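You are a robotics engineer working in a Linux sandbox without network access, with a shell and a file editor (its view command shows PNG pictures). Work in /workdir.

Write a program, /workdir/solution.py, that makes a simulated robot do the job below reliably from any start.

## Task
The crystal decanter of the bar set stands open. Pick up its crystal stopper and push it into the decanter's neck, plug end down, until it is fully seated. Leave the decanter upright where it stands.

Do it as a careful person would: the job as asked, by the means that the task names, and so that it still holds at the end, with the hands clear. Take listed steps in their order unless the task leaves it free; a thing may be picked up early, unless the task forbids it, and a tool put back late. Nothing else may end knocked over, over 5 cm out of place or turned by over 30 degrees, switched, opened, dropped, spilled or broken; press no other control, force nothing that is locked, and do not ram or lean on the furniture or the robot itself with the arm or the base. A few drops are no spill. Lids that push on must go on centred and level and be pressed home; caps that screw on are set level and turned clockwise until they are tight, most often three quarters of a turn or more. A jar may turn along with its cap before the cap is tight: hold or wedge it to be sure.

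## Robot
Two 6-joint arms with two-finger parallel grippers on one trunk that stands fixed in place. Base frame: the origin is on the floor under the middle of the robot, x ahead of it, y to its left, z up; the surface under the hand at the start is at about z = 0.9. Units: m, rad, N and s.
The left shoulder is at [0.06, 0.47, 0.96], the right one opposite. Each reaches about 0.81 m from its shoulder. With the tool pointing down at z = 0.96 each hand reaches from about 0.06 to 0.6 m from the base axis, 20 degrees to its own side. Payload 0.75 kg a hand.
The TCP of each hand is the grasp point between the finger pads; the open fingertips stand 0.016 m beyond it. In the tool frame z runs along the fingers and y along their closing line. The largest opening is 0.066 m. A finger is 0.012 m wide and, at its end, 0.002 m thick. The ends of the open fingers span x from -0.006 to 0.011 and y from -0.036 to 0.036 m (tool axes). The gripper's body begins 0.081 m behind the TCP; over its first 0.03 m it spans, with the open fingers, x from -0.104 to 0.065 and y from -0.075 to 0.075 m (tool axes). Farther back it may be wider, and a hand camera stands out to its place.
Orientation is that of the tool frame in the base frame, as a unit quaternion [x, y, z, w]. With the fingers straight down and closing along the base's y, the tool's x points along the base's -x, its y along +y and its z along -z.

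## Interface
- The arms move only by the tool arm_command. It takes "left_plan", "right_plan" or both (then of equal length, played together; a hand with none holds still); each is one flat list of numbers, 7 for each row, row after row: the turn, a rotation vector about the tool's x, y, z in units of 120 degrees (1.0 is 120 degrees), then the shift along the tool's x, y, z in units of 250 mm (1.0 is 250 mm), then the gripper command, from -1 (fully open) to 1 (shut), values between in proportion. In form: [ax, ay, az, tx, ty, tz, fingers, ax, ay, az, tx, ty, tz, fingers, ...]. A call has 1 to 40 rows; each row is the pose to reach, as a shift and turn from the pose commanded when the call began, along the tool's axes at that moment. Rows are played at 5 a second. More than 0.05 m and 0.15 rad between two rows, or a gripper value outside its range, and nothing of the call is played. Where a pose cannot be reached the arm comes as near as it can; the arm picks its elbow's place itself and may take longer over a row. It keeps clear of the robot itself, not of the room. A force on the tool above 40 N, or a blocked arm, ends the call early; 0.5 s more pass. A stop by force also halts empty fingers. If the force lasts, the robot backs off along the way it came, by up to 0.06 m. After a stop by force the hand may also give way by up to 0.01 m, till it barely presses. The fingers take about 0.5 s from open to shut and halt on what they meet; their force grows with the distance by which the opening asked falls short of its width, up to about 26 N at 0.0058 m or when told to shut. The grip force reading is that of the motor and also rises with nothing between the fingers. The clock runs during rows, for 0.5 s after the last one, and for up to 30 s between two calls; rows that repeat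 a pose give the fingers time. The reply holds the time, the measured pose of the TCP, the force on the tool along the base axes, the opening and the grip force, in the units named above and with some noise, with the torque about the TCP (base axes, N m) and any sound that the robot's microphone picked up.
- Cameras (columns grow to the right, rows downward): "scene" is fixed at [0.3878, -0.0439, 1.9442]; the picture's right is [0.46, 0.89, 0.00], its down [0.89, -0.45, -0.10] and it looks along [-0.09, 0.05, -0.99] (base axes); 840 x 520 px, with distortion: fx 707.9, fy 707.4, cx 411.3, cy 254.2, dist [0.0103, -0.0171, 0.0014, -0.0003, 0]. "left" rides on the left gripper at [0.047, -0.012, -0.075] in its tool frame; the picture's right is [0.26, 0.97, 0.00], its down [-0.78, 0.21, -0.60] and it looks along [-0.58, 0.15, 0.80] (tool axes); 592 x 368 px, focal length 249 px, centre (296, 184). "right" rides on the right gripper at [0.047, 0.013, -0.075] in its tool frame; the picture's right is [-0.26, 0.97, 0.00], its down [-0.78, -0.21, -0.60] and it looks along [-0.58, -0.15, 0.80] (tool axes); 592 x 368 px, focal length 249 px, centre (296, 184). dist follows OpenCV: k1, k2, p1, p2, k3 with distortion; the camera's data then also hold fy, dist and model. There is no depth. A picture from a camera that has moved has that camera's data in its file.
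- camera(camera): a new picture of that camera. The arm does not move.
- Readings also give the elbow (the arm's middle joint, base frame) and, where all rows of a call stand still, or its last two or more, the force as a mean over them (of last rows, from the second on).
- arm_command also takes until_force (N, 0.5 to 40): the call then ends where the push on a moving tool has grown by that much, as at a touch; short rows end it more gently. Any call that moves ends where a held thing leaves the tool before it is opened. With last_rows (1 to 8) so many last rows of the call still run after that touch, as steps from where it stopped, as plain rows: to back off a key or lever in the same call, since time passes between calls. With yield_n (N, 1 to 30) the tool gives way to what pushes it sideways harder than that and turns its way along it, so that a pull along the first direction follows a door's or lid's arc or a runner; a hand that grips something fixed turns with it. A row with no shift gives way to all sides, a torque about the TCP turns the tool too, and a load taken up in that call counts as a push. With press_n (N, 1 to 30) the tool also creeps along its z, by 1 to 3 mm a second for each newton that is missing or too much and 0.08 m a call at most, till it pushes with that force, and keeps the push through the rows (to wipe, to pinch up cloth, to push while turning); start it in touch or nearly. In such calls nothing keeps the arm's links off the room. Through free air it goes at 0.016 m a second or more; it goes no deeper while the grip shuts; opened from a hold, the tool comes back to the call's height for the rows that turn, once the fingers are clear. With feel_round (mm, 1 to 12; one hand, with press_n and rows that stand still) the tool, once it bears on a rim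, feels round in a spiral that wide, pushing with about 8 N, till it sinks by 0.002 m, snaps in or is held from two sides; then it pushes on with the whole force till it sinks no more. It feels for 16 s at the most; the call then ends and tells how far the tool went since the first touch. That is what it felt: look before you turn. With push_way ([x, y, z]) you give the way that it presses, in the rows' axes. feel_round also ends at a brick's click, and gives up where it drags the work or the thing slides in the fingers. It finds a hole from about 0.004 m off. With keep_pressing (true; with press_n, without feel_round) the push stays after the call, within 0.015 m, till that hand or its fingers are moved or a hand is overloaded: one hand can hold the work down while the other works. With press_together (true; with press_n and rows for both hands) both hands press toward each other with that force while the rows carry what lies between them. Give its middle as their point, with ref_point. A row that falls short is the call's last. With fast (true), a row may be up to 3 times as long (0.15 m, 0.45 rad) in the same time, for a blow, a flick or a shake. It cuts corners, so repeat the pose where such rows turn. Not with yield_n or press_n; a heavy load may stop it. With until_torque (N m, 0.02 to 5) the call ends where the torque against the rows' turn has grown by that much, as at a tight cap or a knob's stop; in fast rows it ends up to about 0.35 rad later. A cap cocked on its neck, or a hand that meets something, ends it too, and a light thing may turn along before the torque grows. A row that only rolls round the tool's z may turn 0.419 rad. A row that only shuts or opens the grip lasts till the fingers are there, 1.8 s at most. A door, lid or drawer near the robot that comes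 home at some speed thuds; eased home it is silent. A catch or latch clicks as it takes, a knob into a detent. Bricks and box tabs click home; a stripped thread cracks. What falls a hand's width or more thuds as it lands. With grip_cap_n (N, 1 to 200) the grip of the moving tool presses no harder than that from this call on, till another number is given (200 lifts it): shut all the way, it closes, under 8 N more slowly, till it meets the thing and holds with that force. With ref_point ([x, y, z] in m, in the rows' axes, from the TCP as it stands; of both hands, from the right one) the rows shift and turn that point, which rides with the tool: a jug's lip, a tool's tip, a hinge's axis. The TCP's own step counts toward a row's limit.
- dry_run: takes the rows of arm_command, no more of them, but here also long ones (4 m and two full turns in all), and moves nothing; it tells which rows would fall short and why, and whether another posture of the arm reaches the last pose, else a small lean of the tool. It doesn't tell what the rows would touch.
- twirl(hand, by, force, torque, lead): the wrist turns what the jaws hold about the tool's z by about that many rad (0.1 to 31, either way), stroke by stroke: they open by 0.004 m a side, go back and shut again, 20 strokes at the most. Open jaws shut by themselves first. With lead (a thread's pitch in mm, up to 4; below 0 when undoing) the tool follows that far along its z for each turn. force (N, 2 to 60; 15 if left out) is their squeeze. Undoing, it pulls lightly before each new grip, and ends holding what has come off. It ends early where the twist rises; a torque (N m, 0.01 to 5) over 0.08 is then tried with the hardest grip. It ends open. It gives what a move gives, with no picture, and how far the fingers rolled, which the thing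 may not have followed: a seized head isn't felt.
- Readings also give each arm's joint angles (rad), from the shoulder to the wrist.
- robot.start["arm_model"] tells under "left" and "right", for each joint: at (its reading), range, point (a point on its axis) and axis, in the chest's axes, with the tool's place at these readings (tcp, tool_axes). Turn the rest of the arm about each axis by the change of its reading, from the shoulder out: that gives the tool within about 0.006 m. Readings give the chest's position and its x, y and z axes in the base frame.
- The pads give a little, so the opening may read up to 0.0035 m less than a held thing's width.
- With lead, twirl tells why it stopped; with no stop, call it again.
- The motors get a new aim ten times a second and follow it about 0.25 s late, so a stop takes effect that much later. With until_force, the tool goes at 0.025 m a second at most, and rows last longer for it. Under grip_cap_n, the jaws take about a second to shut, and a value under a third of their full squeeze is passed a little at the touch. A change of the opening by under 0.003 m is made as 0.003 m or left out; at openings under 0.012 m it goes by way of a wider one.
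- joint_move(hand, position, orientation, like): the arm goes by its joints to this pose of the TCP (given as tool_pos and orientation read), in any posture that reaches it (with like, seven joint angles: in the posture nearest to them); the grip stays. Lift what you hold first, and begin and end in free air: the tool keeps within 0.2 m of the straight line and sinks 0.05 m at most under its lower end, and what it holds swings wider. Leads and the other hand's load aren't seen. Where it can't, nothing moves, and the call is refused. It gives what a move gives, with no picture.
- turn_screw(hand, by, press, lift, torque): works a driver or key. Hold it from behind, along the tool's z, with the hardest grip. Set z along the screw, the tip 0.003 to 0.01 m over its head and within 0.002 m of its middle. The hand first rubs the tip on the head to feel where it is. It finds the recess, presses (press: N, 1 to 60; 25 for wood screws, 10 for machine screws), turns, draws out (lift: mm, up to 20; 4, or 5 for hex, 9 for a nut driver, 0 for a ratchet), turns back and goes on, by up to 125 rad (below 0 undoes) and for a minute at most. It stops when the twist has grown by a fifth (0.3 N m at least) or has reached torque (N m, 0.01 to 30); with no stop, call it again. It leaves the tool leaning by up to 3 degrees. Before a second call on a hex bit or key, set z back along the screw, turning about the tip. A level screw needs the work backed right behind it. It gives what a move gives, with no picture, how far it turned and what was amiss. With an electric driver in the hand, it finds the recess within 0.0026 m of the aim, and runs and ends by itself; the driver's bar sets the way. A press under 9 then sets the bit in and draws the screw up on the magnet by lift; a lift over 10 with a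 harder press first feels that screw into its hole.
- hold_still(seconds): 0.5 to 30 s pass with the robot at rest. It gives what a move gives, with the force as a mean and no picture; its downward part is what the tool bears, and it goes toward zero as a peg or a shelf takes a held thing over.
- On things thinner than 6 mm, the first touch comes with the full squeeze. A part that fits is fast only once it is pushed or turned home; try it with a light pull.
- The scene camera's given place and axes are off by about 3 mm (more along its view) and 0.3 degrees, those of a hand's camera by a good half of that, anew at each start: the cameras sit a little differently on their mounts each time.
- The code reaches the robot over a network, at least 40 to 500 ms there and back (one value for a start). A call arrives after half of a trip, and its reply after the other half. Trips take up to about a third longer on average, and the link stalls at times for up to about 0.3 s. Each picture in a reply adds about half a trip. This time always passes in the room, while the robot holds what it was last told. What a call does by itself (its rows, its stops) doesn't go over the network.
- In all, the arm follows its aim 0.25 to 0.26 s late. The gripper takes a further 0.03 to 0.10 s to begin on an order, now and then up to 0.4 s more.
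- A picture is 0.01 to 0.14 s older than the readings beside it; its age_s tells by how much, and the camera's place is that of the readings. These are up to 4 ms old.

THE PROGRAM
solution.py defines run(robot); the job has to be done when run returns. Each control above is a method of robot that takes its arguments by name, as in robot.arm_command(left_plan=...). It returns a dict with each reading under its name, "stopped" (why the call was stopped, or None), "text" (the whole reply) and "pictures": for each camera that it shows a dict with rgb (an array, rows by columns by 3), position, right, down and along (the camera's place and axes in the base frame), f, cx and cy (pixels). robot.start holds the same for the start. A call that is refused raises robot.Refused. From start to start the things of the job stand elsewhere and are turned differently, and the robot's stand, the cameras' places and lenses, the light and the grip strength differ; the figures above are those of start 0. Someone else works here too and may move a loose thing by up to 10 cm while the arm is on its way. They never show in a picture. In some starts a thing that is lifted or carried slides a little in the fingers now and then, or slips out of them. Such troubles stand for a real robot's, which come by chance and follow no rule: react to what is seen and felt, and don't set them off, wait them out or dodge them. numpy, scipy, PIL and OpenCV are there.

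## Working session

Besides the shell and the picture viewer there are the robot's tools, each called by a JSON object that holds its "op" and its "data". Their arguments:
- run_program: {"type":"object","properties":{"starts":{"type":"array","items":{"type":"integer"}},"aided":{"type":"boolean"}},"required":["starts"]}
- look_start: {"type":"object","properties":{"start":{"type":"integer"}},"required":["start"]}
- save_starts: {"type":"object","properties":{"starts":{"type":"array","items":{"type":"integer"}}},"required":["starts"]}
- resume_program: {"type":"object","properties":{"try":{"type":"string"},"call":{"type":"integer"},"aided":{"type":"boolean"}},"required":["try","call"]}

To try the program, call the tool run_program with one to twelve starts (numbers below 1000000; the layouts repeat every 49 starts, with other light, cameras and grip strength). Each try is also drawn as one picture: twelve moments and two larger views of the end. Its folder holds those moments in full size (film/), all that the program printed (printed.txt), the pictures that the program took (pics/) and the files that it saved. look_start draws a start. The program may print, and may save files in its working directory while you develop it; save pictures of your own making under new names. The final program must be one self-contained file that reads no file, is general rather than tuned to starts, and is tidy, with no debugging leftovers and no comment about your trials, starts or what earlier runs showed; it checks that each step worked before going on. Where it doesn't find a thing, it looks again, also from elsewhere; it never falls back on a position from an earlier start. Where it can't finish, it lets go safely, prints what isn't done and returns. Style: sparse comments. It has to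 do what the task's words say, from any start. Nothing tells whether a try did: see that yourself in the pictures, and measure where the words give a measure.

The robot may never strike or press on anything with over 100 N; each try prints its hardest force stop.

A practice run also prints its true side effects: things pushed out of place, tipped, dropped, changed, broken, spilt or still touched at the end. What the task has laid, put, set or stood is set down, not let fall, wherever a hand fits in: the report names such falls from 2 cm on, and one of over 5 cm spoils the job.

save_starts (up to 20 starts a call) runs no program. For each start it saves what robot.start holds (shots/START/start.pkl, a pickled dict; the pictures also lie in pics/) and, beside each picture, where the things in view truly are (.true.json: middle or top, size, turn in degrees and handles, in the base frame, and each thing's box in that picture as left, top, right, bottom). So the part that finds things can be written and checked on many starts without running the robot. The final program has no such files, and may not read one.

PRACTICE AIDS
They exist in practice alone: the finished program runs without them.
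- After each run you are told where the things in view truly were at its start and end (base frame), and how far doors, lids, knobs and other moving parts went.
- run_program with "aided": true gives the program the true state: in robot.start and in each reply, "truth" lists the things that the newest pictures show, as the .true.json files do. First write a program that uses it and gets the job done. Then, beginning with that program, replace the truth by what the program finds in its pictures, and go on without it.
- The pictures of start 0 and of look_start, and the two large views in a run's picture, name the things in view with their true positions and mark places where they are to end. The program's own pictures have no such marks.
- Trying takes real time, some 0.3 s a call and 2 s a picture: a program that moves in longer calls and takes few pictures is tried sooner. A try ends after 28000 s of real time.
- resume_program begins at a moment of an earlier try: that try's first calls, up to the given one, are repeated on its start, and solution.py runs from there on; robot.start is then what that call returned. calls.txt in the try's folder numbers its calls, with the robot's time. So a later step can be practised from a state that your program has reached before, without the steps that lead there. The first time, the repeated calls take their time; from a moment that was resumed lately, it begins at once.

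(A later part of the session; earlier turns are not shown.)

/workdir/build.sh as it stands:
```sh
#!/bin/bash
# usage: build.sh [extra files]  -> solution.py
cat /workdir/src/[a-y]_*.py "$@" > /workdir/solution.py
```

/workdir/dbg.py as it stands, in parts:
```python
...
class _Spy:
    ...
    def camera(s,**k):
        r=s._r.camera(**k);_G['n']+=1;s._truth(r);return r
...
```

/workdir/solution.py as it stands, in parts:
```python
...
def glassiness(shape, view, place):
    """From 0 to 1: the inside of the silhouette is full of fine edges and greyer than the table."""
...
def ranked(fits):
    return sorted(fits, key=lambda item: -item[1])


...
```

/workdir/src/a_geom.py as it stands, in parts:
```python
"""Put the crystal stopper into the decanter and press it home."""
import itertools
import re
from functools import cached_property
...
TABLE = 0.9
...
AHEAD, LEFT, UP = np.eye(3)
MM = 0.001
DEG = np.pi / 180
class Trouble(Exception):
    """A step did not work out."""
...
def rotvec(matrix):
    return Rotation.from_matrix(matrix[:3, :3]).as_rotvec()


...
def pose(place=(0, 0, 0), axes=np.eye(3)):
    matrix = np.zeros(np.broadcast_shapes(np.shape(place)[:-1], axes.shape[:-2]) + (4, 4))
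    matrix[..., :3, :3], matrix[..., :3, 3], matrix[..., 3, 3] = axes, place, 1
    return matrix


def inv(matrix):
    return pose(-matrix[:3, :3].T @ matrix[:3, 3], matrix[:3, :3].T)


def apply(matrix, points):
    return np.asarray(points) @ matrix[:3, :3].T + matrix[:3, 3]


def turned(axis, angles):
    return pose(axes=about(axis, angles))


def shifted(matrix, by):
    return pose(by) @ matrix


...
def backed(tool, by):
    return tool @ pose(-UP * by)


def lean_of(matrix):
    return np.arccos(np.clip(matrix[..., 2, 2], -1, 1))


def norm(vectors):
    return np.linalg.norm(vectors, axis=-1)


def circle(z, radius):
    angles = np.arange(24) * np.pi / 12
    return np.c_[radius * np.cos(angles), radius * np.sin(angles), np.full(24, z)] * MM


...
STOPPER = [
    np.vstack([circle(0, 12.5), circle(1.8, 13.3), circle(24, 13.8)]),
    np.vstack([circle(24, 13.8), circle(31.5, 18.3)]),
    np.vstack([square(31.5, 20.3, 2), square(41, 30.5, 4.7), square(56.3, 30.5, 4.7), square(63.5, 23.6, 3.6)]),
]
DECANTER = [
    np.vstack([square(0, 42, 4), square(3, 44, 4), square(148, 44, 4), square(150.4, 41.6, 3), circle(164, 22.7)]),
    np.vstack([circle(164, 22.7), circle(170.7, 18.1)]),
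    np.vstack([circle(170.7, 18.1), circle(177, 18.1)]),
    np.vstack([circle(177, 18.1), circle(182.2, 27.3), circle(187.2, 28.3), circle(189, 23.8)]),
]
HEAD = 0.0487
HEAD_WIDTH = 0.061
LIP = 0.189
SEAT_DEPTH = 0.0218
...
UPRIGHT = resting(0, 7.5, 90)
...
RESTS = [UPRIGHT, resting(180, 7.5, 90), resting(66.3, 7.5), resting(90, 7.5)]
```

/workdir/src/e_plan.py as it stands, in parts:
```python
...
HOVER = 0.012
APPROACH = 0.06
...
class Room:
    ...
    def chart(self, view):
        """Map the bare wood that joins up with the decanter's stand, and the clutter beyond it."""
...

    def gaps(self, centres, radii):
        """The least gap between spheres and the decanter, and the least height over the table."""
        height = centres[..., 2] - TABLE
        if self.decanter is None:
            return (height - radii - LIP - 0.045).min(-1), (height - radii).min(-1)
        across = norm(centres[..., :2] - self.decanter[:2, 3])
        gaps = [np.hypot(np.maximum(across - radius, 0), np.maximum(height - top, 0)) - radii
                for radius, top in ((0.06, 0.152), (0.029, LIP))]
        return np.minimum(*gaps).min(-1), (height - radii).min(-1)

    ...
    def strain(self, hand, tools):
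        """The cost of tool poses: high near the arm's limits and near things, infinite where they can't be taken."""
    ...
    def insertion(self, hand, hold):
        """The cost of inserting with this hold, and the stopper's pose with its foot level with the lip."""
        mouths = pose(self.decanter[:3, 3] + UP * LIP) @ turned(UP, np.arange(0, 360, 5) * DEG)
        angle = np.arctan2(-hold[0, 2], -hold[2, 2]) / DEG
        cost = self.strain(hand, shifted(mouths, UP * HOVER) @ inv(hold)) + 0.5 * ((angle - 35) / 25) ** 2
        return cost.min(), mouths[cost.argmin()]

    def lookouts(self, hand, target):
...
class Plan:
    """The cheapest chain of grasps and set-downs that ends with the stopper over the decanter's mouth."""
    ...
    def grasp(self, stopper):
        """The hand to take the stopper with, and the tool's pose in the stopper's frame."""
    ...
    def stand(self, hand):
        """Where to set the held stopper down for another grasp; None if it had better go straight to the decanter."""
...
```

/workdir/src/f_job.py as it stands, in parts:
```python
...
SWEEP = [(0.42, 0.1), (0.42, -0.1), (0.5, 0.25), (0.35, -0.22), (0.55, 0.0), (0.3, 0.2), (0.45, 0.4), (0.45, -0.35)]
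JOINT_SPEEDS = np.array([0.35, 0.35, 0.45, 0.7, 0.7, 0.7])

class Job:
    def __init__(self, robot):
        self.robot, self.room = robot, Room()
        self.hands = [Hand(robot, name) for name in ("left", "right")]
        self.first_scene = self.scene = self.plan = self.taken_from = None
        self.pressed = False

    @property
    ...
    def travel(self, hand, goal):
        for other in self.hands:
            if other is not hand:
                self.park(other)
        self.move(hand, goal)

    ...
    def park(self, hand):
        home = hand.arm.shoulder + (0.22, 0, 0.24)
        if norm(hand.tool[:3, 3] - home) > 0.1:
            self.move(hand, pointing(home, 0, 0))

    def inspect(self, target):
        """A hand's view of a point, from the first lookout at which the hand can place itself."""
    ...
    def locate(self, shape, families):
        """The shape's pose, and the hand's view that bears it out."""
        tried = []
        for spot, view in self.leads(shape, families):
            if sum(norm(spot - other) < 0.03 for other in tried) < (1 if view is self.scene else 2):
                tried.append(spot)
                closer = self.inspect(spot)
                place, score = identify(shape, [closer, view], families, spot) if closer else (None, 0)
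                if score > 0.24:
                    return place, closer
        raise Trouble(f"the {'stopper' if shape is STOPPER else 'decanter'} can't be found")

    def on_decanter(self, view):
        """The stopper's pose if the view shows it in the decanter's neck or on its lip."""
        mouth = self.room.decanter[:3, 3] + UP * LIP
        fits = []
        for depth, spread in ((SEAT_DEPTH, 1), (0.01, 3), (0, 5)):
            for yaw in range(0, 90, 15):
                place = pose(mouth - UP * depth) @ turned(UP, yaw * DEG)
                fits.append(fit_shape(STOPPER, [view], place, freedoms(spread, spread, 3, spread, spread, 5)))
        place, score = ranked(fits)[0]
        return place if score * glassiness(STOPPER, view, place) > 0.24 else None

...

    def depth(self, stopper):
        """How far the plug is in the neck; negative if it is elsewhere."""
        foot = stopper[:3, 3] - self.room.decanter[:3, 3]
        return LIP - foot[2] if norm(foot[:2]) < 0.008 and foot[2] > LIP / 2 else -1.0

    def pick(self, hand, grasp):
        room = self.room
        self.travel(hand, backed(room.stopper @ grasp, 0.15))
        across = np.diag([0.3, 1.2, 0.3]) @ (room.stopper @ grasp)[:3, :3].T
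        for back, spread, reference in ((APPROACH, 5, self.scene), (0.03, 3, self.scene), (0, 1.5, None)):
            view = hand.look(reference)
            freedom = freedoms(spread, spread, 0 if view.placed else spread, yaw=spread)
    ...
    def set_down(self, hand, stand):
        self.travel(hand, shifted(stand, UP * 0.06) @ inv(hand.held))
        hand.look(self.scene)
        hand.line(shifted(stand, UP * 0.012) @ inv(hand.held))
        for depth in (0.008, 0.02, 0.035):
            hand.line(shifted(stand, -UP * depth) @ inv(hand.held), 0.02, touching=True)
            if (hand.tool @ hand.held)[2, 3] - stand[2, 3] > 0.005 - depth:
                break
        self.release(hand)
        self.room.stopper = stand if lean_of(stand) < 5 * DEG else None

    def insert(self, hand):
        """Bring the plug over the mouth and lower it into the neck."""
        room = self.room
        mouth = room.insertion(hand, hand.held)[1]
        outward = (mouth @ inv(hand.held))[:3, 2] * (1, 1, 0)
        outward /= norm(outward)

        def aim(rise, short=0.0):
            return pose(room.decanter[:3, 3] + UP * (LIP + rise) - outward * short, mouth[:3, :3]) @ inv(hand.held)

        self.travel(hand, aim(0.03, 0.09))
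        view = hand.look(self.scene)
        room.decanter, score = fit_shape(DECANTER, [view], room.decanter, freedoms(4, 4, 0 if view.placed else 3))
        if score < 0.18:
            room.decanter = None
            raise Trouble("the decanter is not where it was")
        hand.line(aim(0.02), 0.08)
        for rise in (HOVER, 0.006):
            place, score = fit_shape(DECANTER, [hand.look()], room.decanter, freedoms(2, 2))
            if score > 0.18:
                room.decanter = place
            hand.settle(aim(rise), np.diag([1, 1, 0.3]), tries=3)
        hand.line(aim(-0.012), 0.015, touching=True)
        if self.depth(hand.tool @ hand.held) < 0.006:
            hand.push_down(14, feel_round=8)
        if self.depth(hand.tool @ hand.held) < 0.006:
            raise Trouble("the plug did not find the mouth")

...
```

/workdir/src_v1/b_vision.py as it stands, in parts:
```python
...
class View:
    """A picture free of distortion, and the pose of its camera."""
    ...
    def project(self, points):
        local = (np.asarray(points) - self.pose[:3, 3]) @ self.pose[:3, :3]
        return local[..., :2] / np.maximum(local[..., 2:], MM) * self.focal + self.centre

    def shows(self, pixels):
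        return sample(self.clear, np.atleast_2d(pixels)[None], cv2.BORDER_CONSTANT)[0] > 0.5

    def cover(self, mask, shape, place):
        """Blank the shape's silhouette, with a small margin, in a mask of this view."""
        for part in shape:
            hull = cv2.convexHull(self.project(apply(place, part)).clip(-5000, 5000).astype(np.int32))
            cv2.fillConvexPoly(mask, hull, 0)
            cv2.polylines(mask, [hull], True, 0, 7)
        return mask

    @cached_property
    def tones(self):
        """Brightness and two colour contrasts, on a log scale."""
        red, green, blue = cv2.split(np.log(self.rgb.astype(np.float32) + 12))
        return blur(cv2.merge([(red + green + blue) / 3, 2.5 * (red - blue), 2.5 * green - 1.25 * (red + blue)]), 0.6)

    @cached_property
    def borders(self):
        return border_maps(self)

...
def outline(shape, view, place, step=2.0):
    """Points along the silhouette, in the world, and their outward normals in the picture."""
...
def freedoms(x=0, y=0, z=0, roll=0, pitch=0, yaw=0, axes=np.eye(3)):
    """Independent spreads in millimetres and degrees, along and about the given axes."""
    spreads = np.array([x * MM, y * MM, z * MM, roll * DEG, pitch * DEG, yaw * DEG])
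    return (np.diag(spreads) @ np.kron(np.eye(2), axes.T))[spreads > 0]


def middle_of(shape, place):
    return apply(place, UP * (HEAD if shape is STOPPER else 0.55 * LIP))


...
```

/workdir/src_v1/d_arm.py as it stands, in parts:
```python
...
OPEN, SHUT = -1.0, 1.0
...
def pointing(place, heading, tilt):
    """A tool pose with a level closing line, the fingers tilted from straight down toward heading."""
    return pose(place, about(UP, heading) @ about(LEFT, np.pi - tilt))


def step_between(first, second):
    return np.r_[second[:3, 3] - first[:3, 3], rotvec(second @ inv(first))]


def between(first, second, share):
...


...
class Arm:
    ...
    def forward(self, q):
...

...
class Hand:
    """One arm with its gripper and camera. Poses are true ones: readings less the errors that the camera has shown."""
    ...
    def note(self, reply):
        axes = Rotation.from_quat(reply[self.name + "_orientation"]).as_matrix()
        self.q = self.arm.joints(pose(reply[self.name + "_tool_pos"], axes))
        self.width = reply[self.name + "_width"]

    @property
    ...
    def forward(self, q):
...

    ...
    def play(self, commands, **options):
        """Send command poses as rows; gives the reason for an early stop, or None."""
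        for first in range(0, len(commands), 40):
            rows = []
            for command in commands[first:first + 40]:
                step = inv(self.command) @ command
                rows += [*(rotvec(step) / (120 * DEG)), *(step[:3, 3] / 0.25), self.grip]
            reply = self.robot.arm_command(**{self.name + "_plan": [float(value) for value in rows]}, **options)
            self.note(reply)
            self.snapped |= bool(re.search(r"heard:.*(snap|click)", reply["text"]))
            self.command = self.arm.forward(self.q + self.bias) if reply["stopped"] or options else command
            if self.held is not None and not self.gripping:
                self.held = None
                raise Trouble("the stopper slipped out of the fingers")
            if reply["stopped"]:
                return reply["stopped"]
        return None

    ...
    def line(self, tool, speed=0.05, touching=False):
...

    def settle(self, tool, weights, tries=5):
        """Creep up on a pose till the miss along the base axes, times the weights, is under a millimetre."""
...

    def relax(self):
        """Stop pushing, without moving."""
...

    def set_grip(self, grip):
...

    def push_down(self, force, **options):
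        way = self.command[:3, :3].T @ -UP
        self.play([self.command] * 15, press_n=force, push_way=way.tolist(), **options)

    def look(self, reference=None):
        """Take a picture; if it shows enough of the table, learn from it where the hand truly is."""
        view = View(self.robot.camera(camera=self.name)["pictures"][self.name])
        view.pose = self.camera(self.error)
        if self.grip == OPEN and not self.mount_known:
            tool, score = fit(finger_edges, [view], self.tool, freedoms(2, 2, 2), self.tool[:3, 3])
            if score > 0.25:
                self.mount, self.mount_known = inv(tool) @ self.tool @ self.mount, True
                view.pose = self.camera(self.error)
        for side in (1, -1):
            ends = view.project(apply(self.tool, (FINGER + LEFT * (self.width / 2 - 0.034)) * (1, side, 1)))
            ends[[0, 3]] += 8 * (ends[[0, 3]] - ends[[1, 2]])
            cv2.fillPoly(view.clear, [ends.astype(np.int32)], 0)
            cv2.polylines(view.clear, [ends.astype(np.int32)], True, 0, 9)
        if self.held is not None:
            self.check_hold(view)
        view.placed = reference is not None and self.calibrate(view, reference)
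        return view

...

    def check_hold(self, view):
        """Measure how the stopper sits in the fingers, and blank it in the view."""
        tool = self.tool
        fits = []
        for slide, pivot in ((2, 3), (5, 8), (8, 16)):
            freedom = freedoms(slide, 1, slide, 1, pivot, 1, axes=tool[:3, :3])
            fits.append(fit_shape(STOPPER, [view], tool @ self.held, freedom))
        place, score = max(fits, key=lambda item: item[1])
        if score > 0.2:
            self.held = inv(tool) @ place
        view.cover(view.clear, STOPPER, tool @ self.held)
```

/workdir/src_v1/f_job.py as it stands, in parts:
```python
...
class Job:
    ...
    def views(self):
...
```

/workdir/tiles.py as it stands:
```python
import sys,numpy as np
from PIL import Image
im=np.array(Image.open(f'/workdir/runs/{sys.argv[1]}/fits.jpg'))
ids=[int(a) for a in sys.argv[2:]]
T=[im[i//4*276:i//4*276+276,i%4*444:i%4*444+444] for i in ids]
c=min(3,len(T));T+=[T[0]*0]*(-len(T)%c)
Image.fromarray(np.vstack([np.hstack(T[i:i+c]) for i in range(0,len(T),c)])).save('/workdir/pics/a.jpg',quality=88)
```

```bash
cd /workdir && cat > x5.py <<'EOF'

np.set_printoptions(precision=1,suppress=True,linewidth=200)
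def run(robot):
    N='left'
    f=robot.arm_command
    class R:
        start=robot.start
        def arm_command(s,**k):
            q=f(**k);R.q=q
            return q
    def shot(t,pic=True):
        r=robot.camera(camera=N) if pic else {}
        T={x['name']:x for x in r.get('truth',[])}
        q=getattr(R,'q',robot.start)
        extra=[l for l in q['text'].split('\n') if not l.startswith(('left','right','clock','chest','stops so'))]
        print(t,q[N+'_tool_pos'][2],q[N+'_wrist_force'][2],' '.join('%s %s t%s'%(k[8:9],T[k]['centre'],T[k].get('tilt')) for k in ('crystal stopper',) if k in T),' '.join(extra)[:150])
        return r
    r=shot('start');robot.start['pictures']=r['pictures']
    h=Hand(R(),N);h.grip=SHUT
    c0=h.command
    for d in (0.02,0.07,0.06,0.05,0.04,0.03,0.02,0.01,0.03,0.05):
        h.play([between(h.command,shifted(c0,-UP*d),s) for s in (.25,.5,.75,1,1)]);shot('d%.2f'%d,d in (0.07,0.03))
    c=h.command
    h.play([shifted(c,-UP*d) for d in np.arange(1,21)*.003],until_force=12);shot('until')
    h.set_grip(OPEN);shot('open')
EOF
./build.sh x5.py
```

```text
(no output)
```

{"op": "resume_program", "data": {"try": "017_start8", "call": 27, "aided": true}}

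```text
start 8: the program ran to its end; ended at 72 s after 18 calls; force stops 0; side effects: none; picture: runs/021_start8/film.png
truly, at the start (base frame, m): crystal decanter middle [0.468, 0.046, 0.994], turned -91.0 degrees; crystal stopper middle [0.43, 0.15, 0.932], turned -90.0 degrees; sticky notes middle [0.585, 0.355, 0.905], turned -108.0 degrees
truly, at the end (base frame, m): crystal decanter middle [0.467, 0.048, 0.994], turned -91.0 degrees; crystal stopper middle [0.467, 0.048, 1.099], turned -45.0 degrees; leather coaster middle [0.681, -0.067, 0.911], turned -90.0 degrees; cut glass tumbler middle [0.722, 0.101, 0.947], turned -82.0 degrees; stoneware mug middle [0.682, 0.243, 0.955], turned -90.0 degrees; sticky notes middle [0.585, 0.355, 0.905], turned -108.0 degrees; tablet lid middle [0.793, 0.272, 1.013], turned to 126.5 degrees (shut 0.0, open 126.0); cut glass tumbler middle [0.678, -0.274, 0.958], turned -69.0 degrees; leather coaster middle [0.681, -0.275, 0.911], turned -90.0 degrees; leather bar mat middle [0.785, -0.171, 0.908], turned -90.0 degrees
truly, parts that move: tablet lid turns from 0 (shut) to 126 (open) degrees: 126.5 at the start, 126.5 to 126.5 on the way, 126.5 at the end
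start 1.1274 7.4 s [0.468, 0.047, 1.11] t1 
d0.02 1.1175 10.4  
d0.07 1.1155 27.2 s [0.466, 0.048, 1.099] t5 heard: snap
d0.06 1.1159 6.9  
d0.05 1.1167 0.2  
d0.04 1.1172 -4.7  
d0.03 1.1175 -10.7 s [0.464, 0.051, 1.1] t2 
d0.02 1.1196 -11.9  heard: pop
d0.01 1.1328 -13.5  
d0.03 1.1169 12.8 s [0.466, 0.049, 1.1] t3 
d0.05 1.1156 18.5  heard: snap
until 1.1151 -3.6 s [0.466, 0.049, 1.099] t2 stopped in row 11 (left hand): the force on the tool changed by as much as was asked; the commanded pose now lies on the row's line, as far along as t
open 1.1153 -3.3 s [0.467, 0.048, 1.099] t0
```

```bash
cd /workdir && sed -n 96,110p runs/017_start7/printed.txt | cut -c1-170; python tiles.py 017_start7 21 22 23 24 25 26
```

```text
    TRUE sto [0.366, 0.202, 0.964] y-76.0 t89 dec [0.409, -0.085, 0.994] y-173.0 t0
  look left - [0. 0. 0. 0. 0. 0.] held d [-0.3 -0.4 -0.2 -0.2  0.6 -0.1] at [397.8 212.9 962.6]
== insert t 333.8 left
    TRUE sto [0.372, -0.023, 1.136] y28.0 t9 dec [0.409, -0.085, 0.994] y-173.0 t0
  look left NOT PLACED [0. 0. 0. 0. 0. 0.] held d [0. 0. 0. 0. 0. 0.] at [ 364.5   -2.3 1116.9]
  fit insert D 1 0.15 gl 0.00 [409.9 -80.4 899.2] d [-1.   2.2 -0.8  0.   0.   0. ]
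the decanter is not where it was
== withdraw t 341.8
== set_down t 347.7 left [ 399.5  209.1  929.4  120.2   14.1 -120.2]
    TRUE sto [0.383, 0.196, 0.975] y-76.0 t81 dec [0.409, -0.085, 0.994] y-173.0 t0
  look left placed [ 0.1 -0.   0.1  0.  -0.  -0. ] held d [ 25.1  -1.3 -12.9  -1.2  -9.5  -1. ] at [414.2 207.5 969.3]
    call 129 t 364.4 [0.3328, 0.1827, 0.9462] [-3.4, -2.2, 13.8] 0.0608 
== survey t 371.4
    TRUE sto [0.37, 0.194, 0.93] y-77.0 t90 dec [0.409, -0.085, 0.994] y-173.0 t0
  search 1.9s [('0.34', [409.0, -75.0], 0), ('0.27', [407.0, -62.0], 0), ('0.21', [412.0, -101.0], 0), ('0.19', [423.0, -186.0], 0)]
```

View /workdir/pics/a.jpg

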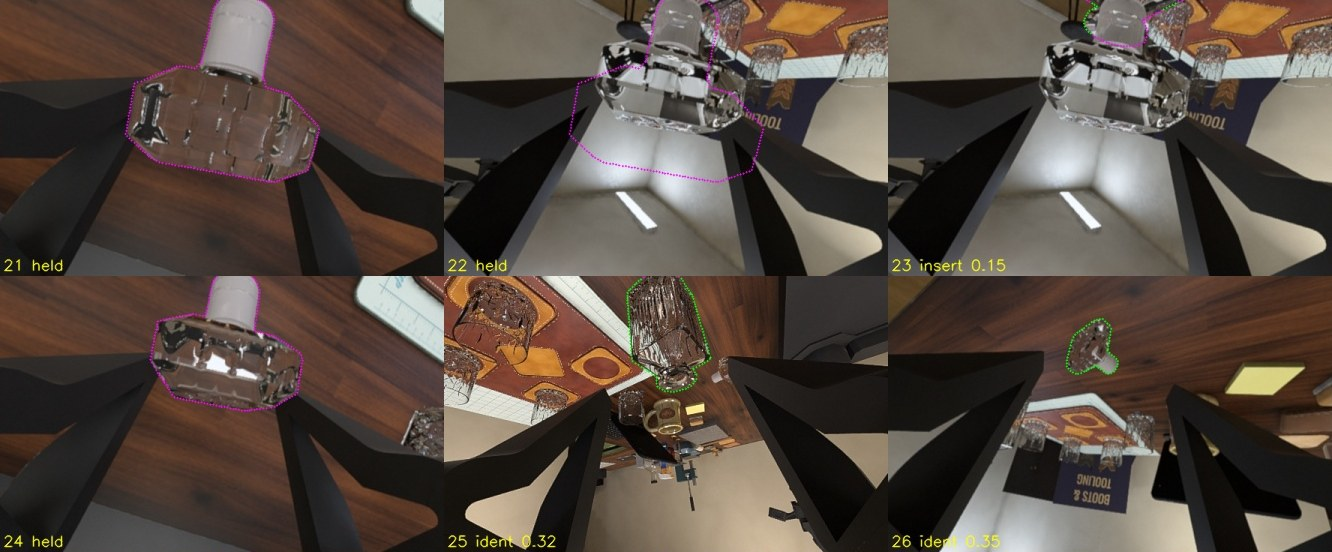

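```bash
cd /workdir && python - <<'EOF'
p='src/a_geom.py';s=open(p).read()
s=s.replace('import itertools\n','import copy\nimport itertools\n')
open(p,'w').write(s)

p='src/b_vision.py';s=open(p).read()
s=s.replace('''    @cached_property
    def tones(self):''','''    def without(self, shape, place):
        view = copy.copy(self)
        view.clear = self.cover(self.clear.copy(), shape, place)
        return view

    @cached_property
    def tones(self):''')
open(p,'w').write(s)

p='src/d_arm.py';s=open(p).read()
s=s.replace('''        self.width = reply[self.name + "_width"]
''','''        self.width, self.push = reply[self.name + "_width"], reply[self.name + "_wrist_force"][2]
''')
s=s.replace('''            self.snapped |= bool(re.search(r"heard:.*(snap|click)", reply["text"]))
            self.command = self.arm.forward(self.q + self.bias) if reply["stopped"] or options else command
''','''            for sound in re.findall(r"snap|click|pop", " ".join(re.findall(r"heard:.*", reply["text"]))):
                self.snapped = sound != "pop"
            self.command = self.arm.forward(self.q + self.bias) if reply["stopped"] else command
''')
a=s.index('    def push_down(');b=s.index('    def look(')
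s=s[:a]+'''    def bear_down(self, reading):
        """Push straight down till the force reads this much; the arm then gives way by itself."""
        rows = [shifted(self.command, -UP * depth) for depth in np.arange(0.003, 0.09, 0.003)]
        if not self.play(rows, until_force=float(np.clip(reading - self.push, 2, 40))):
            self.relax()

    def feel_round(self):
        way = self.command[:3, :3].T @ -UP
        if not self.play([self.command] * 15, press_n=12, feel_round=8, push_way=way.tolist()):
            self.bear_down(0)

'''+s[b:]
a=s.index('    def check_hold(')
s=s[:a]+'''    def check_hold(self, view):
        """Measure how the stopper sits in the fingers, and blank it in the view."""
        tool = self.tool

        def attempt(slide, pivot, x=0, z=0):
            freedom = freedoms(slide, 1, slide, 1, pivot, 1, axes=tool[:3, :3])
            return fit_shape(STOPPER, [view], tool @ pose((x, 0, z)) @ self.held, freedom)

        fits = [attempt(2, 3), attempt(5, 8)]
        if ranked(fits)[0][1] < 0.33:
            fits += [attempt(4, 10, x * MM, z * MM) for x in (-12, 0, 12) for z in (-10, 0, 8, 16, 24)]
        place, self.hold_score = ranked(fits)[0]
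        if self.hold_score > 0.2:
            self.held = inv(tool) @ place
        view.cover(view.clear, STOPPER, tool @ self.held)
'''
open(p,'w').write(s)

p='src/e_plan.py';s=open(p).read()
s=s.replace('''        cost = self.strain(hand, shifted(mouths, UP * HOVER) @ inv(hold)) + 0.5 * ((angle - 35) / 25) ** 2
''','''        cost = self.strain(hand, shifted(mouths, UP * HOVER) @ inv(hold))
        cost += 0.5 * ((angle - 35) / 25) ** 2 + (max(angle - 48, 0) / 7) ** 2
''')
s=s.replace('''    def gaps(self, centres''','''    def depth(self, stopper):
        """How far the plug is in the neck; negative if it is elsewhere."""
        foot = stopper[:3, 3] - self.decanter[:3, 3]
        return LIP - foot[2] if norm(foot[:2]) < 0.01 and foot[2] > LIP / 2 else -1.0

    def fit_stopper(self, view, place, freedom):
        if self.decanter is not None and self.depth(place) > -0.005:
            view = view.without(DECANTER, self.decanter)
        return fit_shape(STOPPER, [view], place, freedom)

    def gaps(self, centres''')
open(p,'w').write(s)

p='src/f_job.py';s=open(p).read()
a=s.index('    def on_decanter(');b=s.index('def run(')
s=s[:a]+'''    def on_decanter(self):
        """The stopper's pose if it is in the decanter's neck or on its lip."""
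        room = self.room
        view = self.inspect(room.decanter[:3, 3] + UP * LIP)
        fits = [(None, 0)]
        for (depth, spread), yaw in itertools.product(((SEAT_DEPTH, 1), (0.01, 2), (0, 4)), range(0, 90, 15)) if view else ():
            place = pose(room.decanter[:3, 3] + UP * (LIP - depth)) @ turned(UP, yaw * DEG)
            place, score = room.fit_stopper(view, place, freedoms(spread, spread, 3, spread, spread, 5))
            fits.append((place, score * glassiness(STOPPER, view, place)))
        place, score = ranked(fits)[0]
        return place if score > 0.24 else None

    def survey(self):
        """Find the decanter and the stopper afresh."""
        room = self.room
        for hand in self.hands:
            self.park(hand)
        self.scene = View(self.robot.camera(camera="scene")["pictures"]["scene"])
        self.first_scene = self.first_scene or self.scene
        room.decanter = room.stopper = None
        room.decanter = self.locate(DECANTER, [UPRIGHT])
        if self.near_mouth:
            room.stopper = self.on_decanter()
        if room.stopper is None:
            room.stopper = self.locate(STOPPER, RESTS)
        room.chart(self.scene)

    def pick(self, hand, grasp):
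        room = self.room
        self.travel(hand, backed(room.stopper @ grasp, 0.15))
        across = np.diag([0.3, 1.2, 0.3]) @ (room.stopper @ grasp)[:3, :3].T
        for back, spread, reference in ((APPROACH, 5, self.scene), (0.03, 3, self.scene), (0, 1.5, None)):
            view = hand.look(reference)
            place, score = room.fit_stopper(view, room.stopper, freedoms(spread, spread, 0 if view.placed else spread, yaw=spread))
            if score < 0.22:
                raise Trouble("the stopper is not where it was")
            room.stopper = place
            hand.settle(backed(place @ grasp, back), across, tries=3 if back else 1)
        hand.set_grip(SHUT)
        if not HEAD_WIDTH - 0.005 < hand.width < HEAD_WIDTH + 0.003:
            raise Trouble("the fingers did not close on the stopper's head")
        self.taken_from, room.stopper = room.stopper, None
        hand.held, hand.snapped = inv(hand.tool) @ self.taken_from, False
        self.near_mouth = room.depth(self.taken_from) > -0.005
        if room.depth(self.taken_from) < ENTERED:
            hand.line(shifted(hand.tool, UP * 0.04))
            hand.look()

    def release(self, hand):
        """Open the fingers, free the one that may still touch, and lift them off; gives the stopper's pose."""
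        place = hand.tool @ hand.held
        hand.set_grip(OPEN)
        seen, score = self.room.fit_stopper(hand.look(), place, freedoms(2, 2, 2, 2, 2, 2))
        place, across = seen if score > 0.22 else place, hand.tool[:3, 1]
        offset = across * (across @ (middle_of(STOPPER, place) - hand.tool[:3, 3]))
        if norm(offset) > 1.5 * MM:
            hand.line(shifted(hand.tool, offset))
        hand.line(shifted(hand.tool, UP * 0.04), 0.04)
        hand.line(backed(hand.tool, 0.05))
        return place

    def set_down(self, hand, stand):
        self.travel(hand, shifted(stand, UP * 0.06) @ inv(hand.held))
        hand.look(self.scene)
        hand.line(shifted(stand, UP * 0.012) @ inv(hand.held))
        for depth in (0.008, 0.02, 0.03):
            hand.line(shifted(stand, -UP * depth) @ inv(hand.held), 0.02, touching=True)
            if (hand.tool @ hand.held)[2, 3] - stand[2, 3] > 0.005 - depth:
                break
        hand.relax()
        self.release(hand)
        self.room.stopper = stand if lean_of(stand) < 5 * DEG else None

    def insert(self, hand):
        """Bring the plug over the mouth and lower it into the neck."""
        room = self.room
        mouth = room.insertion(hand, hand.held)[1]
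        tool = mouth @ inv(hand.held)
        outward = tool[:3, 2] * (1, 1, 0) / norm(tool[:2, 2])

        def aim(rise, short=0.0):
            return pose(room.decanter[:3, 3] + UP * (LIP + rise) - outward * short, mouth[:3, :3]) @ inv(hand.held)

        tilt = np.clip(np.pi - lean_of(tool), 0, 30 * DEG)
        self.travel(hand, pointing(aim(0.03, 0.09)[:3, 3], np.arctan2(outward[1], outward[0]), tilt))
        view = hand.look(self.scene)
        room.decanter, score = fit_shape(DECANTER, [view], room.decanter, freedoms(4, 4, 0 if view.placed else 3))
        if score < 0.18:
            room.decanter = None
            raise Trouble("the decanter is not where it was")
        self.near_mouth = True
        hand.line(aim(0.025), 0.06)
        for rise in (HOVER, 0.006):
            place, score = fit_shape(DECANTER, [hand.look()], room.decanter, freedoms(2, 2))
            if score > 0.18:
                room.decanter = place
            hand.settle(aim(rise), np.diag([1, 1, 0.3]), tries=3)
        hand.line(aim(-0.012), 0.015, touching=True)
        if room.depth(hand.tool @ hand.held) < ENTERED:
            hand.feel_round()
        if room.depth(hand.tool @ hand.held) < ENTERED:
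            raise Trouble("the plug did not find the mouth")

    def press(self, hand):
        """Push the plug home, let go, and see that it stays there."""
        room = self.room
        hand.line(shifted(hand.tool, UP * min(room.depth(hand.tool @ hand.held) - SEAT_DEPTH - 0.004, -0.004)), 0.02, touching=True)
        gliding = min(hand.push, 13)
        for force in (13, 19, 24):
            hand.bear_down(gliding + force)
            if hand.snapped:
                break
        place = self.release(hand)
        view = hand.look()
        room.decanter = fit_shape(DECANTER, [view.without(STOPPER[2:], place)], room.decanter, freedoms(2, 2, 3))[0]
        place = pose(room.decanter[:3, 3] + UP * (LIP - SEAT_DEPTH), place[:3, :3])
        place, score = room.fit_stopper(view, place, freedoms(1, 1, 4, 1, 1, 3))
        if score < 0.2 or room.depth(place) < SEAT_DEPTH - (0.005 if hand.snapped else 0.002):
            raise Trouble("the stopper is not seated")

    def withdraw(self):
        """After a failed step, get the hands away from whatever they are near."""
        for hand in self.hands:
            if hand.held is not None:
                hand.relax()
                hand.line(shifted(hand.tool, UP * 0.035), 0.03)
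            elif hand.grip == SHUT:
                if hand.width > 0.01:
                    hand.set_grip(OPEN)
                hand.line(shifted(hand.tool, UP * 0.04), 0.04)
                hand.set_grip(OPEN)
            elif hand.tool[2, 3] < TABLE + LIP:
                hand.line(backed(hand.tool, APPROACH))
        self.room.stopper = None

    def step(self):
        """Do what is due next; True once the stopper is seated."""
        room, hand = self.room, self.holder
        if hand is None:
            if room.stopper is None or room.decanter is None:
                self.survey()
            self.plan = Plan(room, self.hands)
            self.pick(*self.plan.grasp(room.stopper))
        elif room.decanter is None:
            self.set_down(hand, self.taken_from)
        elif room.depth(hand.tool @ hand.held) >= ENTERED:
            self.press(hand)
            return True
        elif (stand := self.plan.stand(hand)) is not None:
            self.set_down(hand, stand)
        else:
            self.insert(hand)
        return False


'''+s[b:]
s=s.replace("        self.pressed = False\n","        self.near_mouth = False\n")
s=s.replace('''        """The shape's pose, and the hand's view that bears it out."""
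''','''        """The shape's pose, once a hand's view bears it out."""
''').replace("return place, closer","return place")
s=s.replace("JOINT_SPEEDS = ","ENTERED = 0.006\nJOINT_SPEEDS = ")
open(p,'w').write(s)
EOF
cat > dbg.py <<'EOF'


np.set_printoptions(precision=1,suppress=True,linewidth=200)
import sys,time,pickle,traceback
_LOG=open('log.txt','w');_pr=print
def log(*a): _pr(*a,file=_LOG,flush=True)
def print(*a): log(*a);_G['said'].append(' '.join(map(str,a)))
def show(P): return np.r_[P[:3,3]*1000,rotvec(P)/DEG]
_G=dict(n=0,ims=[],last='',said=[],views=[],pics=0,T={})
def _wrap(cls,name):
    f=getattr(cls,name)
    def g(self,*a,**k):
        _G['job']=self
        log('==',name,'t',_G.get('t'),'call',_G['n'],*[x.name if isinstance(x,Hand) else ((x[:3,3]*1000,int(lean_of(x)/DEG+.5)) if getattr(x,'shape',0)==(4,4) else '') for x in a])
        _G['said'].append(name[:3]+''.join(x.name[0].upper() for x in a if isinstance(x,Hand)))
        return f(self,*a,**k)
    setattr(cls,name,g)
for _n in ('pick','set_down','insert','press','survey','on_decanter','nudge'):
    if hasattr(Job,_n): _wrap(Job,_n)
_fs=fit_shape
def fit_shape(shape,views,place,freedom):
    P,sc=_fs(shape,views,place,freedom)
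    who=sys._getframe(1).f_code.co_name
    if who=='fit_stopper': who=sys._getframe(2).f_code.co_name
    if who not in ('<listcomp>','search','attempt','check_hold','<genexpr>','identify','on_decanter'):
        log('  fit',who,'D' if shape is DECANTER else 'S','%.2f'%sc,show(P)[:3],'d',np.r_[(P-place)[:3,3]*1000,rotvec(P@inv(place))/DEG])
        _draw(views[0],shape,P,'%s %.2f'%(who,sc))
    return P,sc
def _draw(v,shape,P,t):
    im=v.rgb.copy();uv=v.project(outline(shape,v,P,4)[0])
    for p,ok in zip(uv,v.shows(uv)): cv2.circle(im,(int(np.clip(p[0],-9,999)+.5),int(np.clip(p[1],-9,999)+.5)),1,(0,255,0) if ok else (255,0,255),-1)
    im=cv2.resize(im,(444,276),interpolation=cv2.INTER_AREA);cv2.putText(im,'%d %s'%(len(_G['ims']),t),(3,270),0,.5,(255,255,0),1,cv2.LINE_AA);_G['ims'].append(im);log('   tile',len(_G['ims'])-1,'pic',_G['pics'])
_se=search
def search(shape,view,rests,*a,**k):
    t=time.time();F=_se(shape,view,rests,*a,**k);(a or k) or log('  search %.1fs'%(time.time()-t),[('%.2f'%s,(P[:2,3]*1000).round().tolist(),int(lean_of(P)/DEG)) for P,s in F[:4]]);return F
_id=identify
def identify(shape,views,families,spot):
    R=[_id(shape,views,[f],spot) for f in families];P,sc=ranked(R)[0]
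    log('  identify','S' if shape is STOPPER else 'D',spot*1000,['%.2f'%s for _,s in R],*([] if P is None else [middle_of(shape,P)*1000,int(lean_of(P)/DEG+.5)]))
    if P is not None: _draw(views[0],shape,P,'ident %.2f'%sc)
    return P,sc
_lk=Hand.look
def _look(self,reference=None):
    h0=self.held;t0=self.tool;v=_lk(self,reference)
    log('  look',self.name,'placed' if v.placed else ('-' if reference is None else 'NOT PLACED'),step_between(t0,self.tool)/np.repeat([MM,DEG],3),*(['held %.2f d'%self.hold_score,(apply(self.held,UP*HEAD)-apply(h0,UP*HEAD))*1000,rotvec(self.held@inv(h0))/DEG,'at',show(self.tool@self.held)[:3]] if h0 is not None else []))
    if h0 is not None: _draw(v,STOPPER,self.tool@self.held,'held %.2f'%self.hold_score)
    j=_G.get('job')
    _G['views'].append(dict(pic=_G['pics'],pose=v.pose,placed=v.placed,hand=self.name,q=self.q,error=self.error,tool=self.tool,held=self.held,held0=h0,width=self.width,truth=_G['T'],who=sys._getframe(1).f_code.co_name,decanter=j and j.room.decanter,stopper=j and j.room.stopper))
    return v
Hand.look=_look
_st=Hand.settle
def _settle(self,tool,*a,**k):
    c=_G['n'];_st(self,tool,*a,**k);log('  settle',_G['n']-c,show(inv(tool)@self.tool))
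Hand.settle=_settle
class _Spy:
    def __init__(s,r): s._r=r
    def __getattr__(s,k): return getattr(s._r,k)
    def _truth(s,r):
        T={t['name']:t for t in r.get('truth',[])};_G['T']=T
        o=' '.join('%s %s y%s t%s'%(k[8:11],T[k]['centre'],T[k].get('yaw'),T[k].get('tilt')) for k in ('crystal stopper','crystal decanter') if k in T)
        if o and o!=_G['last']: log('    TRUE',o);_G['last']=o
    def camera(s,**k):
        r=s._r.camera(**k);_G['n']+=1;_G['pics']+=1;s._truth(r);return r
    def arm_command(s,**k):
        r=s._r.arm_command(**k);_G['n']+=1;_G['t']=r['clock']
        n='left' if 'left_plan' in k else 'right'
        extra=[l for l in r['text'].split('\n') if not l.startswith(('left','right','clock','chest','stops so'))]
        who=[];f=sys._getframe(1)
        while f: who.append(f.f_code.co_name);f=f.f_back
        if extra or 'press' in who or 'release' in who or sys._getframe(2).f_locals.get('touching'): log('    call',_G['n'],'t',r['clock'],r[n+'_tool_pos'],r[n+'_wrist_force'],r[n+'_width'],' | '.join(extra)[:300])
        if 'feel_round' in k: _G['said'].append('FEEL')
        return r
_run=run
def run(robot):
    s=_Spy(robot);s._truth(robot.start)
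    try: _run(s)
    finally:
        ims=_G['ims'];_pr('; '.join(_G['said']))
        pickle.dump(_G['views'],open('views.pkl','wb'))
        if ims:
            ims=ims+[ims[0]*0]*(-len(ims)%4)
            cv2.imwrite('fits.jpg',np.vstack([np.hstack(ims[i:i+4]) for i in range(0,len(ims),4)])[...,::-1])
EOF
sed -i 's/printed.txt/log.txt/' summ.py; ./build.sh dbg.py && python -m py_compile solution.py
```

```text
(no output)
```

{"op": "run_program", "data": {"starts": [2,5,7,9,11,12,13,14,15,16,17,18], "aided": true}}

```text
start 2: the program ran to its end; ended at 212 s after 104 calls; force stops 0; side effects: none; picture: runs/022_start2/film.png
truly, at the start (base frame, m): crystal decanter middle [0.48, -0.137, 0.994], turned -29.0 degrees; crystal stopper middle [0.48, 0.2, 0.932], turned -90.0 degrees; sticky notes middle [0.635, 0.405, 0.905], turned -108.0 degrees
truly, at the end (base frame, m): crystal decanter middle [0.48, -0.137, 0.994], turned -29.0 degrees; crystal stopper middle [0.48, -0.137, 1.099], turned -51.0 degrees
truly, parts that move: tablet lid turns from 0 (shut) to 126 (open) degrees: 126.5 at the start, 126.5 to 126.5 on the way, 126.5 at the end
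sur; picL; setL; picR; insR; the stopper slipped out of the fingers; sur; picL; setL; picR; insR; preR; The stopper is seated.

start 5: the program ran to its end; ended at 82 s after 36 calls; force stops 0; side effects: none; picture: runs/022_start5/film.png
truly, at the start (base frame, m): crystal decanter middle [0.302, -0.056, 0.994], turned 144.0 degrees; sticky notes middle [0.535, 0.405, 0.905], turned -108.0 degrees; crystal stopper middle [0.38, 0.2, 0.932], turned -90.0 degrees; felt buffing block middle [0.575, 0.515, 0.916], turned -15.0 degrees; stoneware mug middle [0.632, 0.293, 0.955], turned -90.0 degrees
truly, at the end (base frame, m): crystal decanter middle [0.302, -0.056, 0.994], turned 143.0 degrees; sticky notes middle [0.535, 0.405, 0.905], turned -108.0 degrees; felt buffing block middle [0.575, 0.515, 0.916], turned -15.0 degrees; crystal stopper middle [0.302, -0.056, 1.099], turned -154.0 degrees
truly, parts that move: tablet lid turns from 0 (shut) to 126 (open) degrees: 126.5 at the start, 126.5 to 126.5 on the way, 126.5 at the end
sur; picL; insL; preL; The stopper is seated.

start 7: the program ran to its end; ended at 176 s after 71 calls; force stops 0; side effects: none; picture: runs/022_start7/film.png
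truly, at the start (base frame, m): crystal decanter middle [0.409, -0.085, 0.994], turned -173.0 degrees; crystal stopper middle [0.38, 0.2, 0.932], turned -90.0 degrees
truly, at the end (base frame, m): crystal decanter middle [0.409, -0.085, 0.994], turned -173.0 degrees; sticky notes middle [0.535, 0.405, 0.905], turned -108.0 degrees; crystal stopper middle [0.409, -0.085, 1.099], turned -130.0 degrees
truly, parts that move: tablet lid turns from 0 (shut) to 126 (open) degrees: 126.5 at the start, 126.5 to 126.5 on the way, 126.5 at the end
sur; picL; setL; picR; insR; preR; The stopper is seated.

start 9: the program ran to its end; ended at 82 s after 37 calls; force stops 0; side effects: none; picture: runs/022_start9/film.png
truly, at the start (base frame, m): crystal decanter middle [0.399, 0.011, 0.994], turned 180.0 degrees; crystal stopper middle [0.43, 0.1, 0.932], turned -90.0 degrees
truly, at the end (base frame, m): crystal decanter middle [0.399, 0.011, 0.994], turned 180.0 degrees
truly, parts that move: tablet lid turns from 0 (shut) to 126 (open) degrees: 126.5 at the start, 126.5 to 126.5 on the way, 126.5 at the end
sur; picL; insL; preL; The stopper is seated.

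start 11: the program ran to its end; ended at 124 s after 61 calls; force stops 0; side effects: none; picture: runs/022_start11/film.png
truly, at the start (base frame, m): crystal decanter middle [0.446, -0.086, 0.994], turned 24.0 degrees; crystal stopper middle [0.48, 0.2, 0.932], turned -90.0 degrees; sticky notes middle [0.635, 0.405, 0.905], turned -108.0 degrees; felt buffing block middle [0.675, 0.515, 0.916], turned -15.0 degrees
truly, at the end (base frame, m): crystal decanter middle [0.446, -0.086, 0.994], turned 24.0 degrees; crystal stopper middle [0.446, -0.086, 1.099], turned -135.0 degrees
truly, parts that move: tablet lid turns from 0 (shut) to 126 (open) degrees: 126.5 at the start, 126.5 to 126.5 on the way, 126.5 at the end
sur; picL; setL; picR; insR; preR; The stopper is seated.

start 12: the program ran to its end; ended at 91 s after 40 calls; force stops 0; side effects: none; picture: runs/022_start12/film.png
truly, at the start (base frame, m): crystal decanter middle [0.422, -0.058, 0.994], turned 88.0 degrees; crystal stopper middle [0.43, 0.15, 0.932], turned -90.0 degrees
truly, at the end (base frame, m): crystal decanter middle [0.422, -0.058, 0.994], turned 88.0 degrees; crystal stopper middle [0.422, -0.058, 1.099], turned -55.0 degrees
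truly, parts that move: tablet lid turns from 0 (shut) to 126 (open) degrees: 126.5 at the start, 126.5 to 126.5 on the way, 126.5 at the end
sur; picL; insL; preL; The stopper is seated.

start 13: the program ran to its end; ended at 91 s after 41 calls; force stops 0; side effects: none; picture: runs/022_start13/film.png
truly, at the start (base frame, m): crystal decanter middle [0.456, -0.017, 0.994], turned -88.0 degrees; crystal stopper middle [0.43, 0.15, 0.932], turned -90.0 degrees
truly, at the end (base frame, m): crystal decanter middle [0.456, -0.017, 0.994], turned -88.0 degrees; sticky notes middle [0.585, 0.355, 0.905], turned -108.0 degrees
truly, parts that move: tablet lid turns from 0 (shut) to 126 (open) degrees: 126.5 at the start, 126.5 to 126.5 on the way, 126.5 at the end
sur; picL; insL; preL; The stopper is seated.

start 14: the program ran to its end; ended at 89 s after 38 calls; force stops 0; side effects: none; picture: runs/022_start14/film.png
truly, at the start (base frame, m): crystal decanter middle [0.383, -0.056, 0.994], turned -68.0 degrees; crystal stopper middle [0.38, 0.1, 0.932], turned -90.0 degrees; sticky notes middle [0.535, 0.305, 0.905], turned -108.0 degrees; stoneware mug middle [0.632, 0.193, 0.955], turned -90.0 degrees
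truly, at the end (base frame, m): crystal decanter middle [0.383, -0.056, 0.994], turned -67.0 degrees; felt buffing block middle [0.575, 0.415, 0.916], turned -15.0 degrees; sticky notes middle [0.535, 0.305, 0.905], turned -108.0 degrees; crystal stopper middle [0.383, -0.056, 1.099], turned -60.0 degrees
truly, parts that move: tablet lid turns from 0 (shut) to 126 (open) degrees: 126.5 at the start, 126.5 to 126.5 on the way, 126.5 at the end
sur; picL; insL; preL; The stopper is seated.

start 15: the program crashed; ended at 81 s after 30 calls; force stops 0; side effects: none; picture: runs/022_start15/film.png
truly, at the start (base frame, m): crystal decanter middle [0.344, -0.033, 0.994], turned 69.0 degrees; crystal stopper middle [0.43, 0.1, 0.932], turned -90.0 degrees
truly, at the end (base frame, m): crystal decanter middle [0.344, -0.033, 0.994], turned 69.0 degrees; crystal stopper middle [0.439, 0.102, 0.927], turned -70.0 degrees; stoneware mug middle [0.682, 0.193, 0.955], turned -90.0 degrees; sticky notes middle [0.585, 0.305, 0.905], turned -108.0 degrees; cut glass tumbler middle [0.722, 0.051, 0.947], turned -82.0 degrees; felt buffing block middle [0.625, 0.415, 0.916], turned -15.0 degrees; leather coaster middle [0.68, -0.117, 0.911], turned -90.0 degrees
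truly, parts that move: tablet lid turns from 0 (shut) to 126 (open) degrees: 126.5 at the start, 126.5 to 126.5 on the way, 126.5 at the end
sur; picL; insL; the stopper slipped out of the fingers; sur; picL; the stopper is not where it was
Traceback (most recent call last):
  File "solution.py", line 1132, in run
    if job.step():
       ~~~~~~~~^^
  File "solution.py", line 1114, in step
    self.pick(*self.plan.grasp(room.stopper))
    ~~~~~~~~~^^^^^^^^^^^^^^^^^^^^^^^^^^^^^^^^
  File "solution.py", line 1158, in g
    return f(self,*a,**k)
  File "solution.py", line 1007, in pick
    raise Trouble("the stopper is not where it was")
<run_path>.Trouble: the stopper is not where it was

During handling of the above exception, another exception occurred:

Traceback (most recent call last):
  File "solution.py", line 1218, in run
    try: _run(s)
         ~~~~^^^
  File "solution.py", line 1140, in run
    job.withdraw()
    ~~~~~~~~~~~~^^
  File "solution.py", line 1104, in withdraw
    hand.line(backed(hand.tool, APPROACH))
    ~~~~~~~~~^^^^^^^^^^^^^^^^^^^^^^^^^^^^^
  File "solution.py", line 632, in line
    raise Trouble(f"the {self.name} arm is at the end of its reach")
<run_path>.Trouble: the left arm is at the end of its reach

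start 16: the program ran to its end; ended at 250 s after 117 calls; force stops 0; side effects: none; picture: runs/022_start16/film.png
truly, at the start (base frame, m): crystal decanter middle [0.458, -0.137, 0.994], turned 8.0 degrees; sticky notes middle [0.585, 0.355, 0.905], turned -108.0 degrees; crystal stopper middle [0.43, 0.15, 0.932], turned -90.0 degrees; felt buffing block middle [0.625, 0.465, 0.916], turned -15.0 degrees
truly, at the end (base frame, m): crystal decanter middle [0.458, -0.137, 0.994], turned 8.0 degrees; crystal stopper middle [0.458, -0.137, 1.099], turned -141.0 degrees; sticky notes middle [0.585, 0.355, 0.905], turned -108.0 degrees; felt buffing block middle [0.625, 0.465, 0.916], turned -15.0 degrees
truly, parts that move: tablet lid turns from 0 (shut) to 126 (open) degrees: 126.5 at the start, 126.5 to 126.5 on the way, 126.5 at the end
sur; picL; setL; the stopper slipped out of the fingers; sur; picL; setL; picR; insR; the decanter is not where it was; setR; sur; picR; insR; preR; The stopper is seated.

start 17: the program ran to its end; ended at 131 s after 64 calls; force stops 0; side effects: none; picture: runs/022_start17/film.png
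truly, at the start (base frame, m): crystal decanter middle [0.317, 0.031, 0.994], turned -128.0 degrees; crystal stopper middle [0.38, 0.15, 0.932], turned -90.0 degrees; sticky notes middle [0.535, 0.355, 0.905], turned -108.0 degrees; stoneware mug middle [0.632, 0.243, 0.955], turned -90.0 degrees; cut glass tumbler middle [0.628, -0.274, 0.958], turned -69.0 degrees
truly, at the end (base frame, m): crystal decanter middle [0.317, 0.031, 0.994], turned -128.0 degrees; cut glass tumbler middle [0.628, -0.274, 0.958], turned -69.0 degrees
truly, parts that move: tablet lid turns from 0 (shut) to 126 (open) degrees: 126.5 at the start, 126.5 to 126.5 on the way, 126.5 at the end
sur; picL; insL; the decanter is not where it was; setL; sur; picL; insL; preL; The stopper is seated.

start 18: the program ran to its end; ended at 80 s after 37 calls; force stops 0; side effects: none; picture: runs/022_start18/film.png
truly, at the start (base frame, m): crystal decanter middle [0.39, -0.028, 0.994], turned -159.0 degrees; crystal stopper middle [0.43, 0.2, 0.932], turned -90.0 degrees
truly, at the end (base frame, m): crystal decanter middle [0.39, -0.028, 0.994], turned -159.0 degrees; sticky notes middle [0.585, 0.405, 0.905], turned -108.0 degrees
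truly, parts that move: tablet lid turns from 0 (shut) to 126 (open) degrees: 126.5 at the start, 126.5 to 126.5 on the way, 126.5 at the end
sur; picL; insL; preL; The stopper is seated.
```

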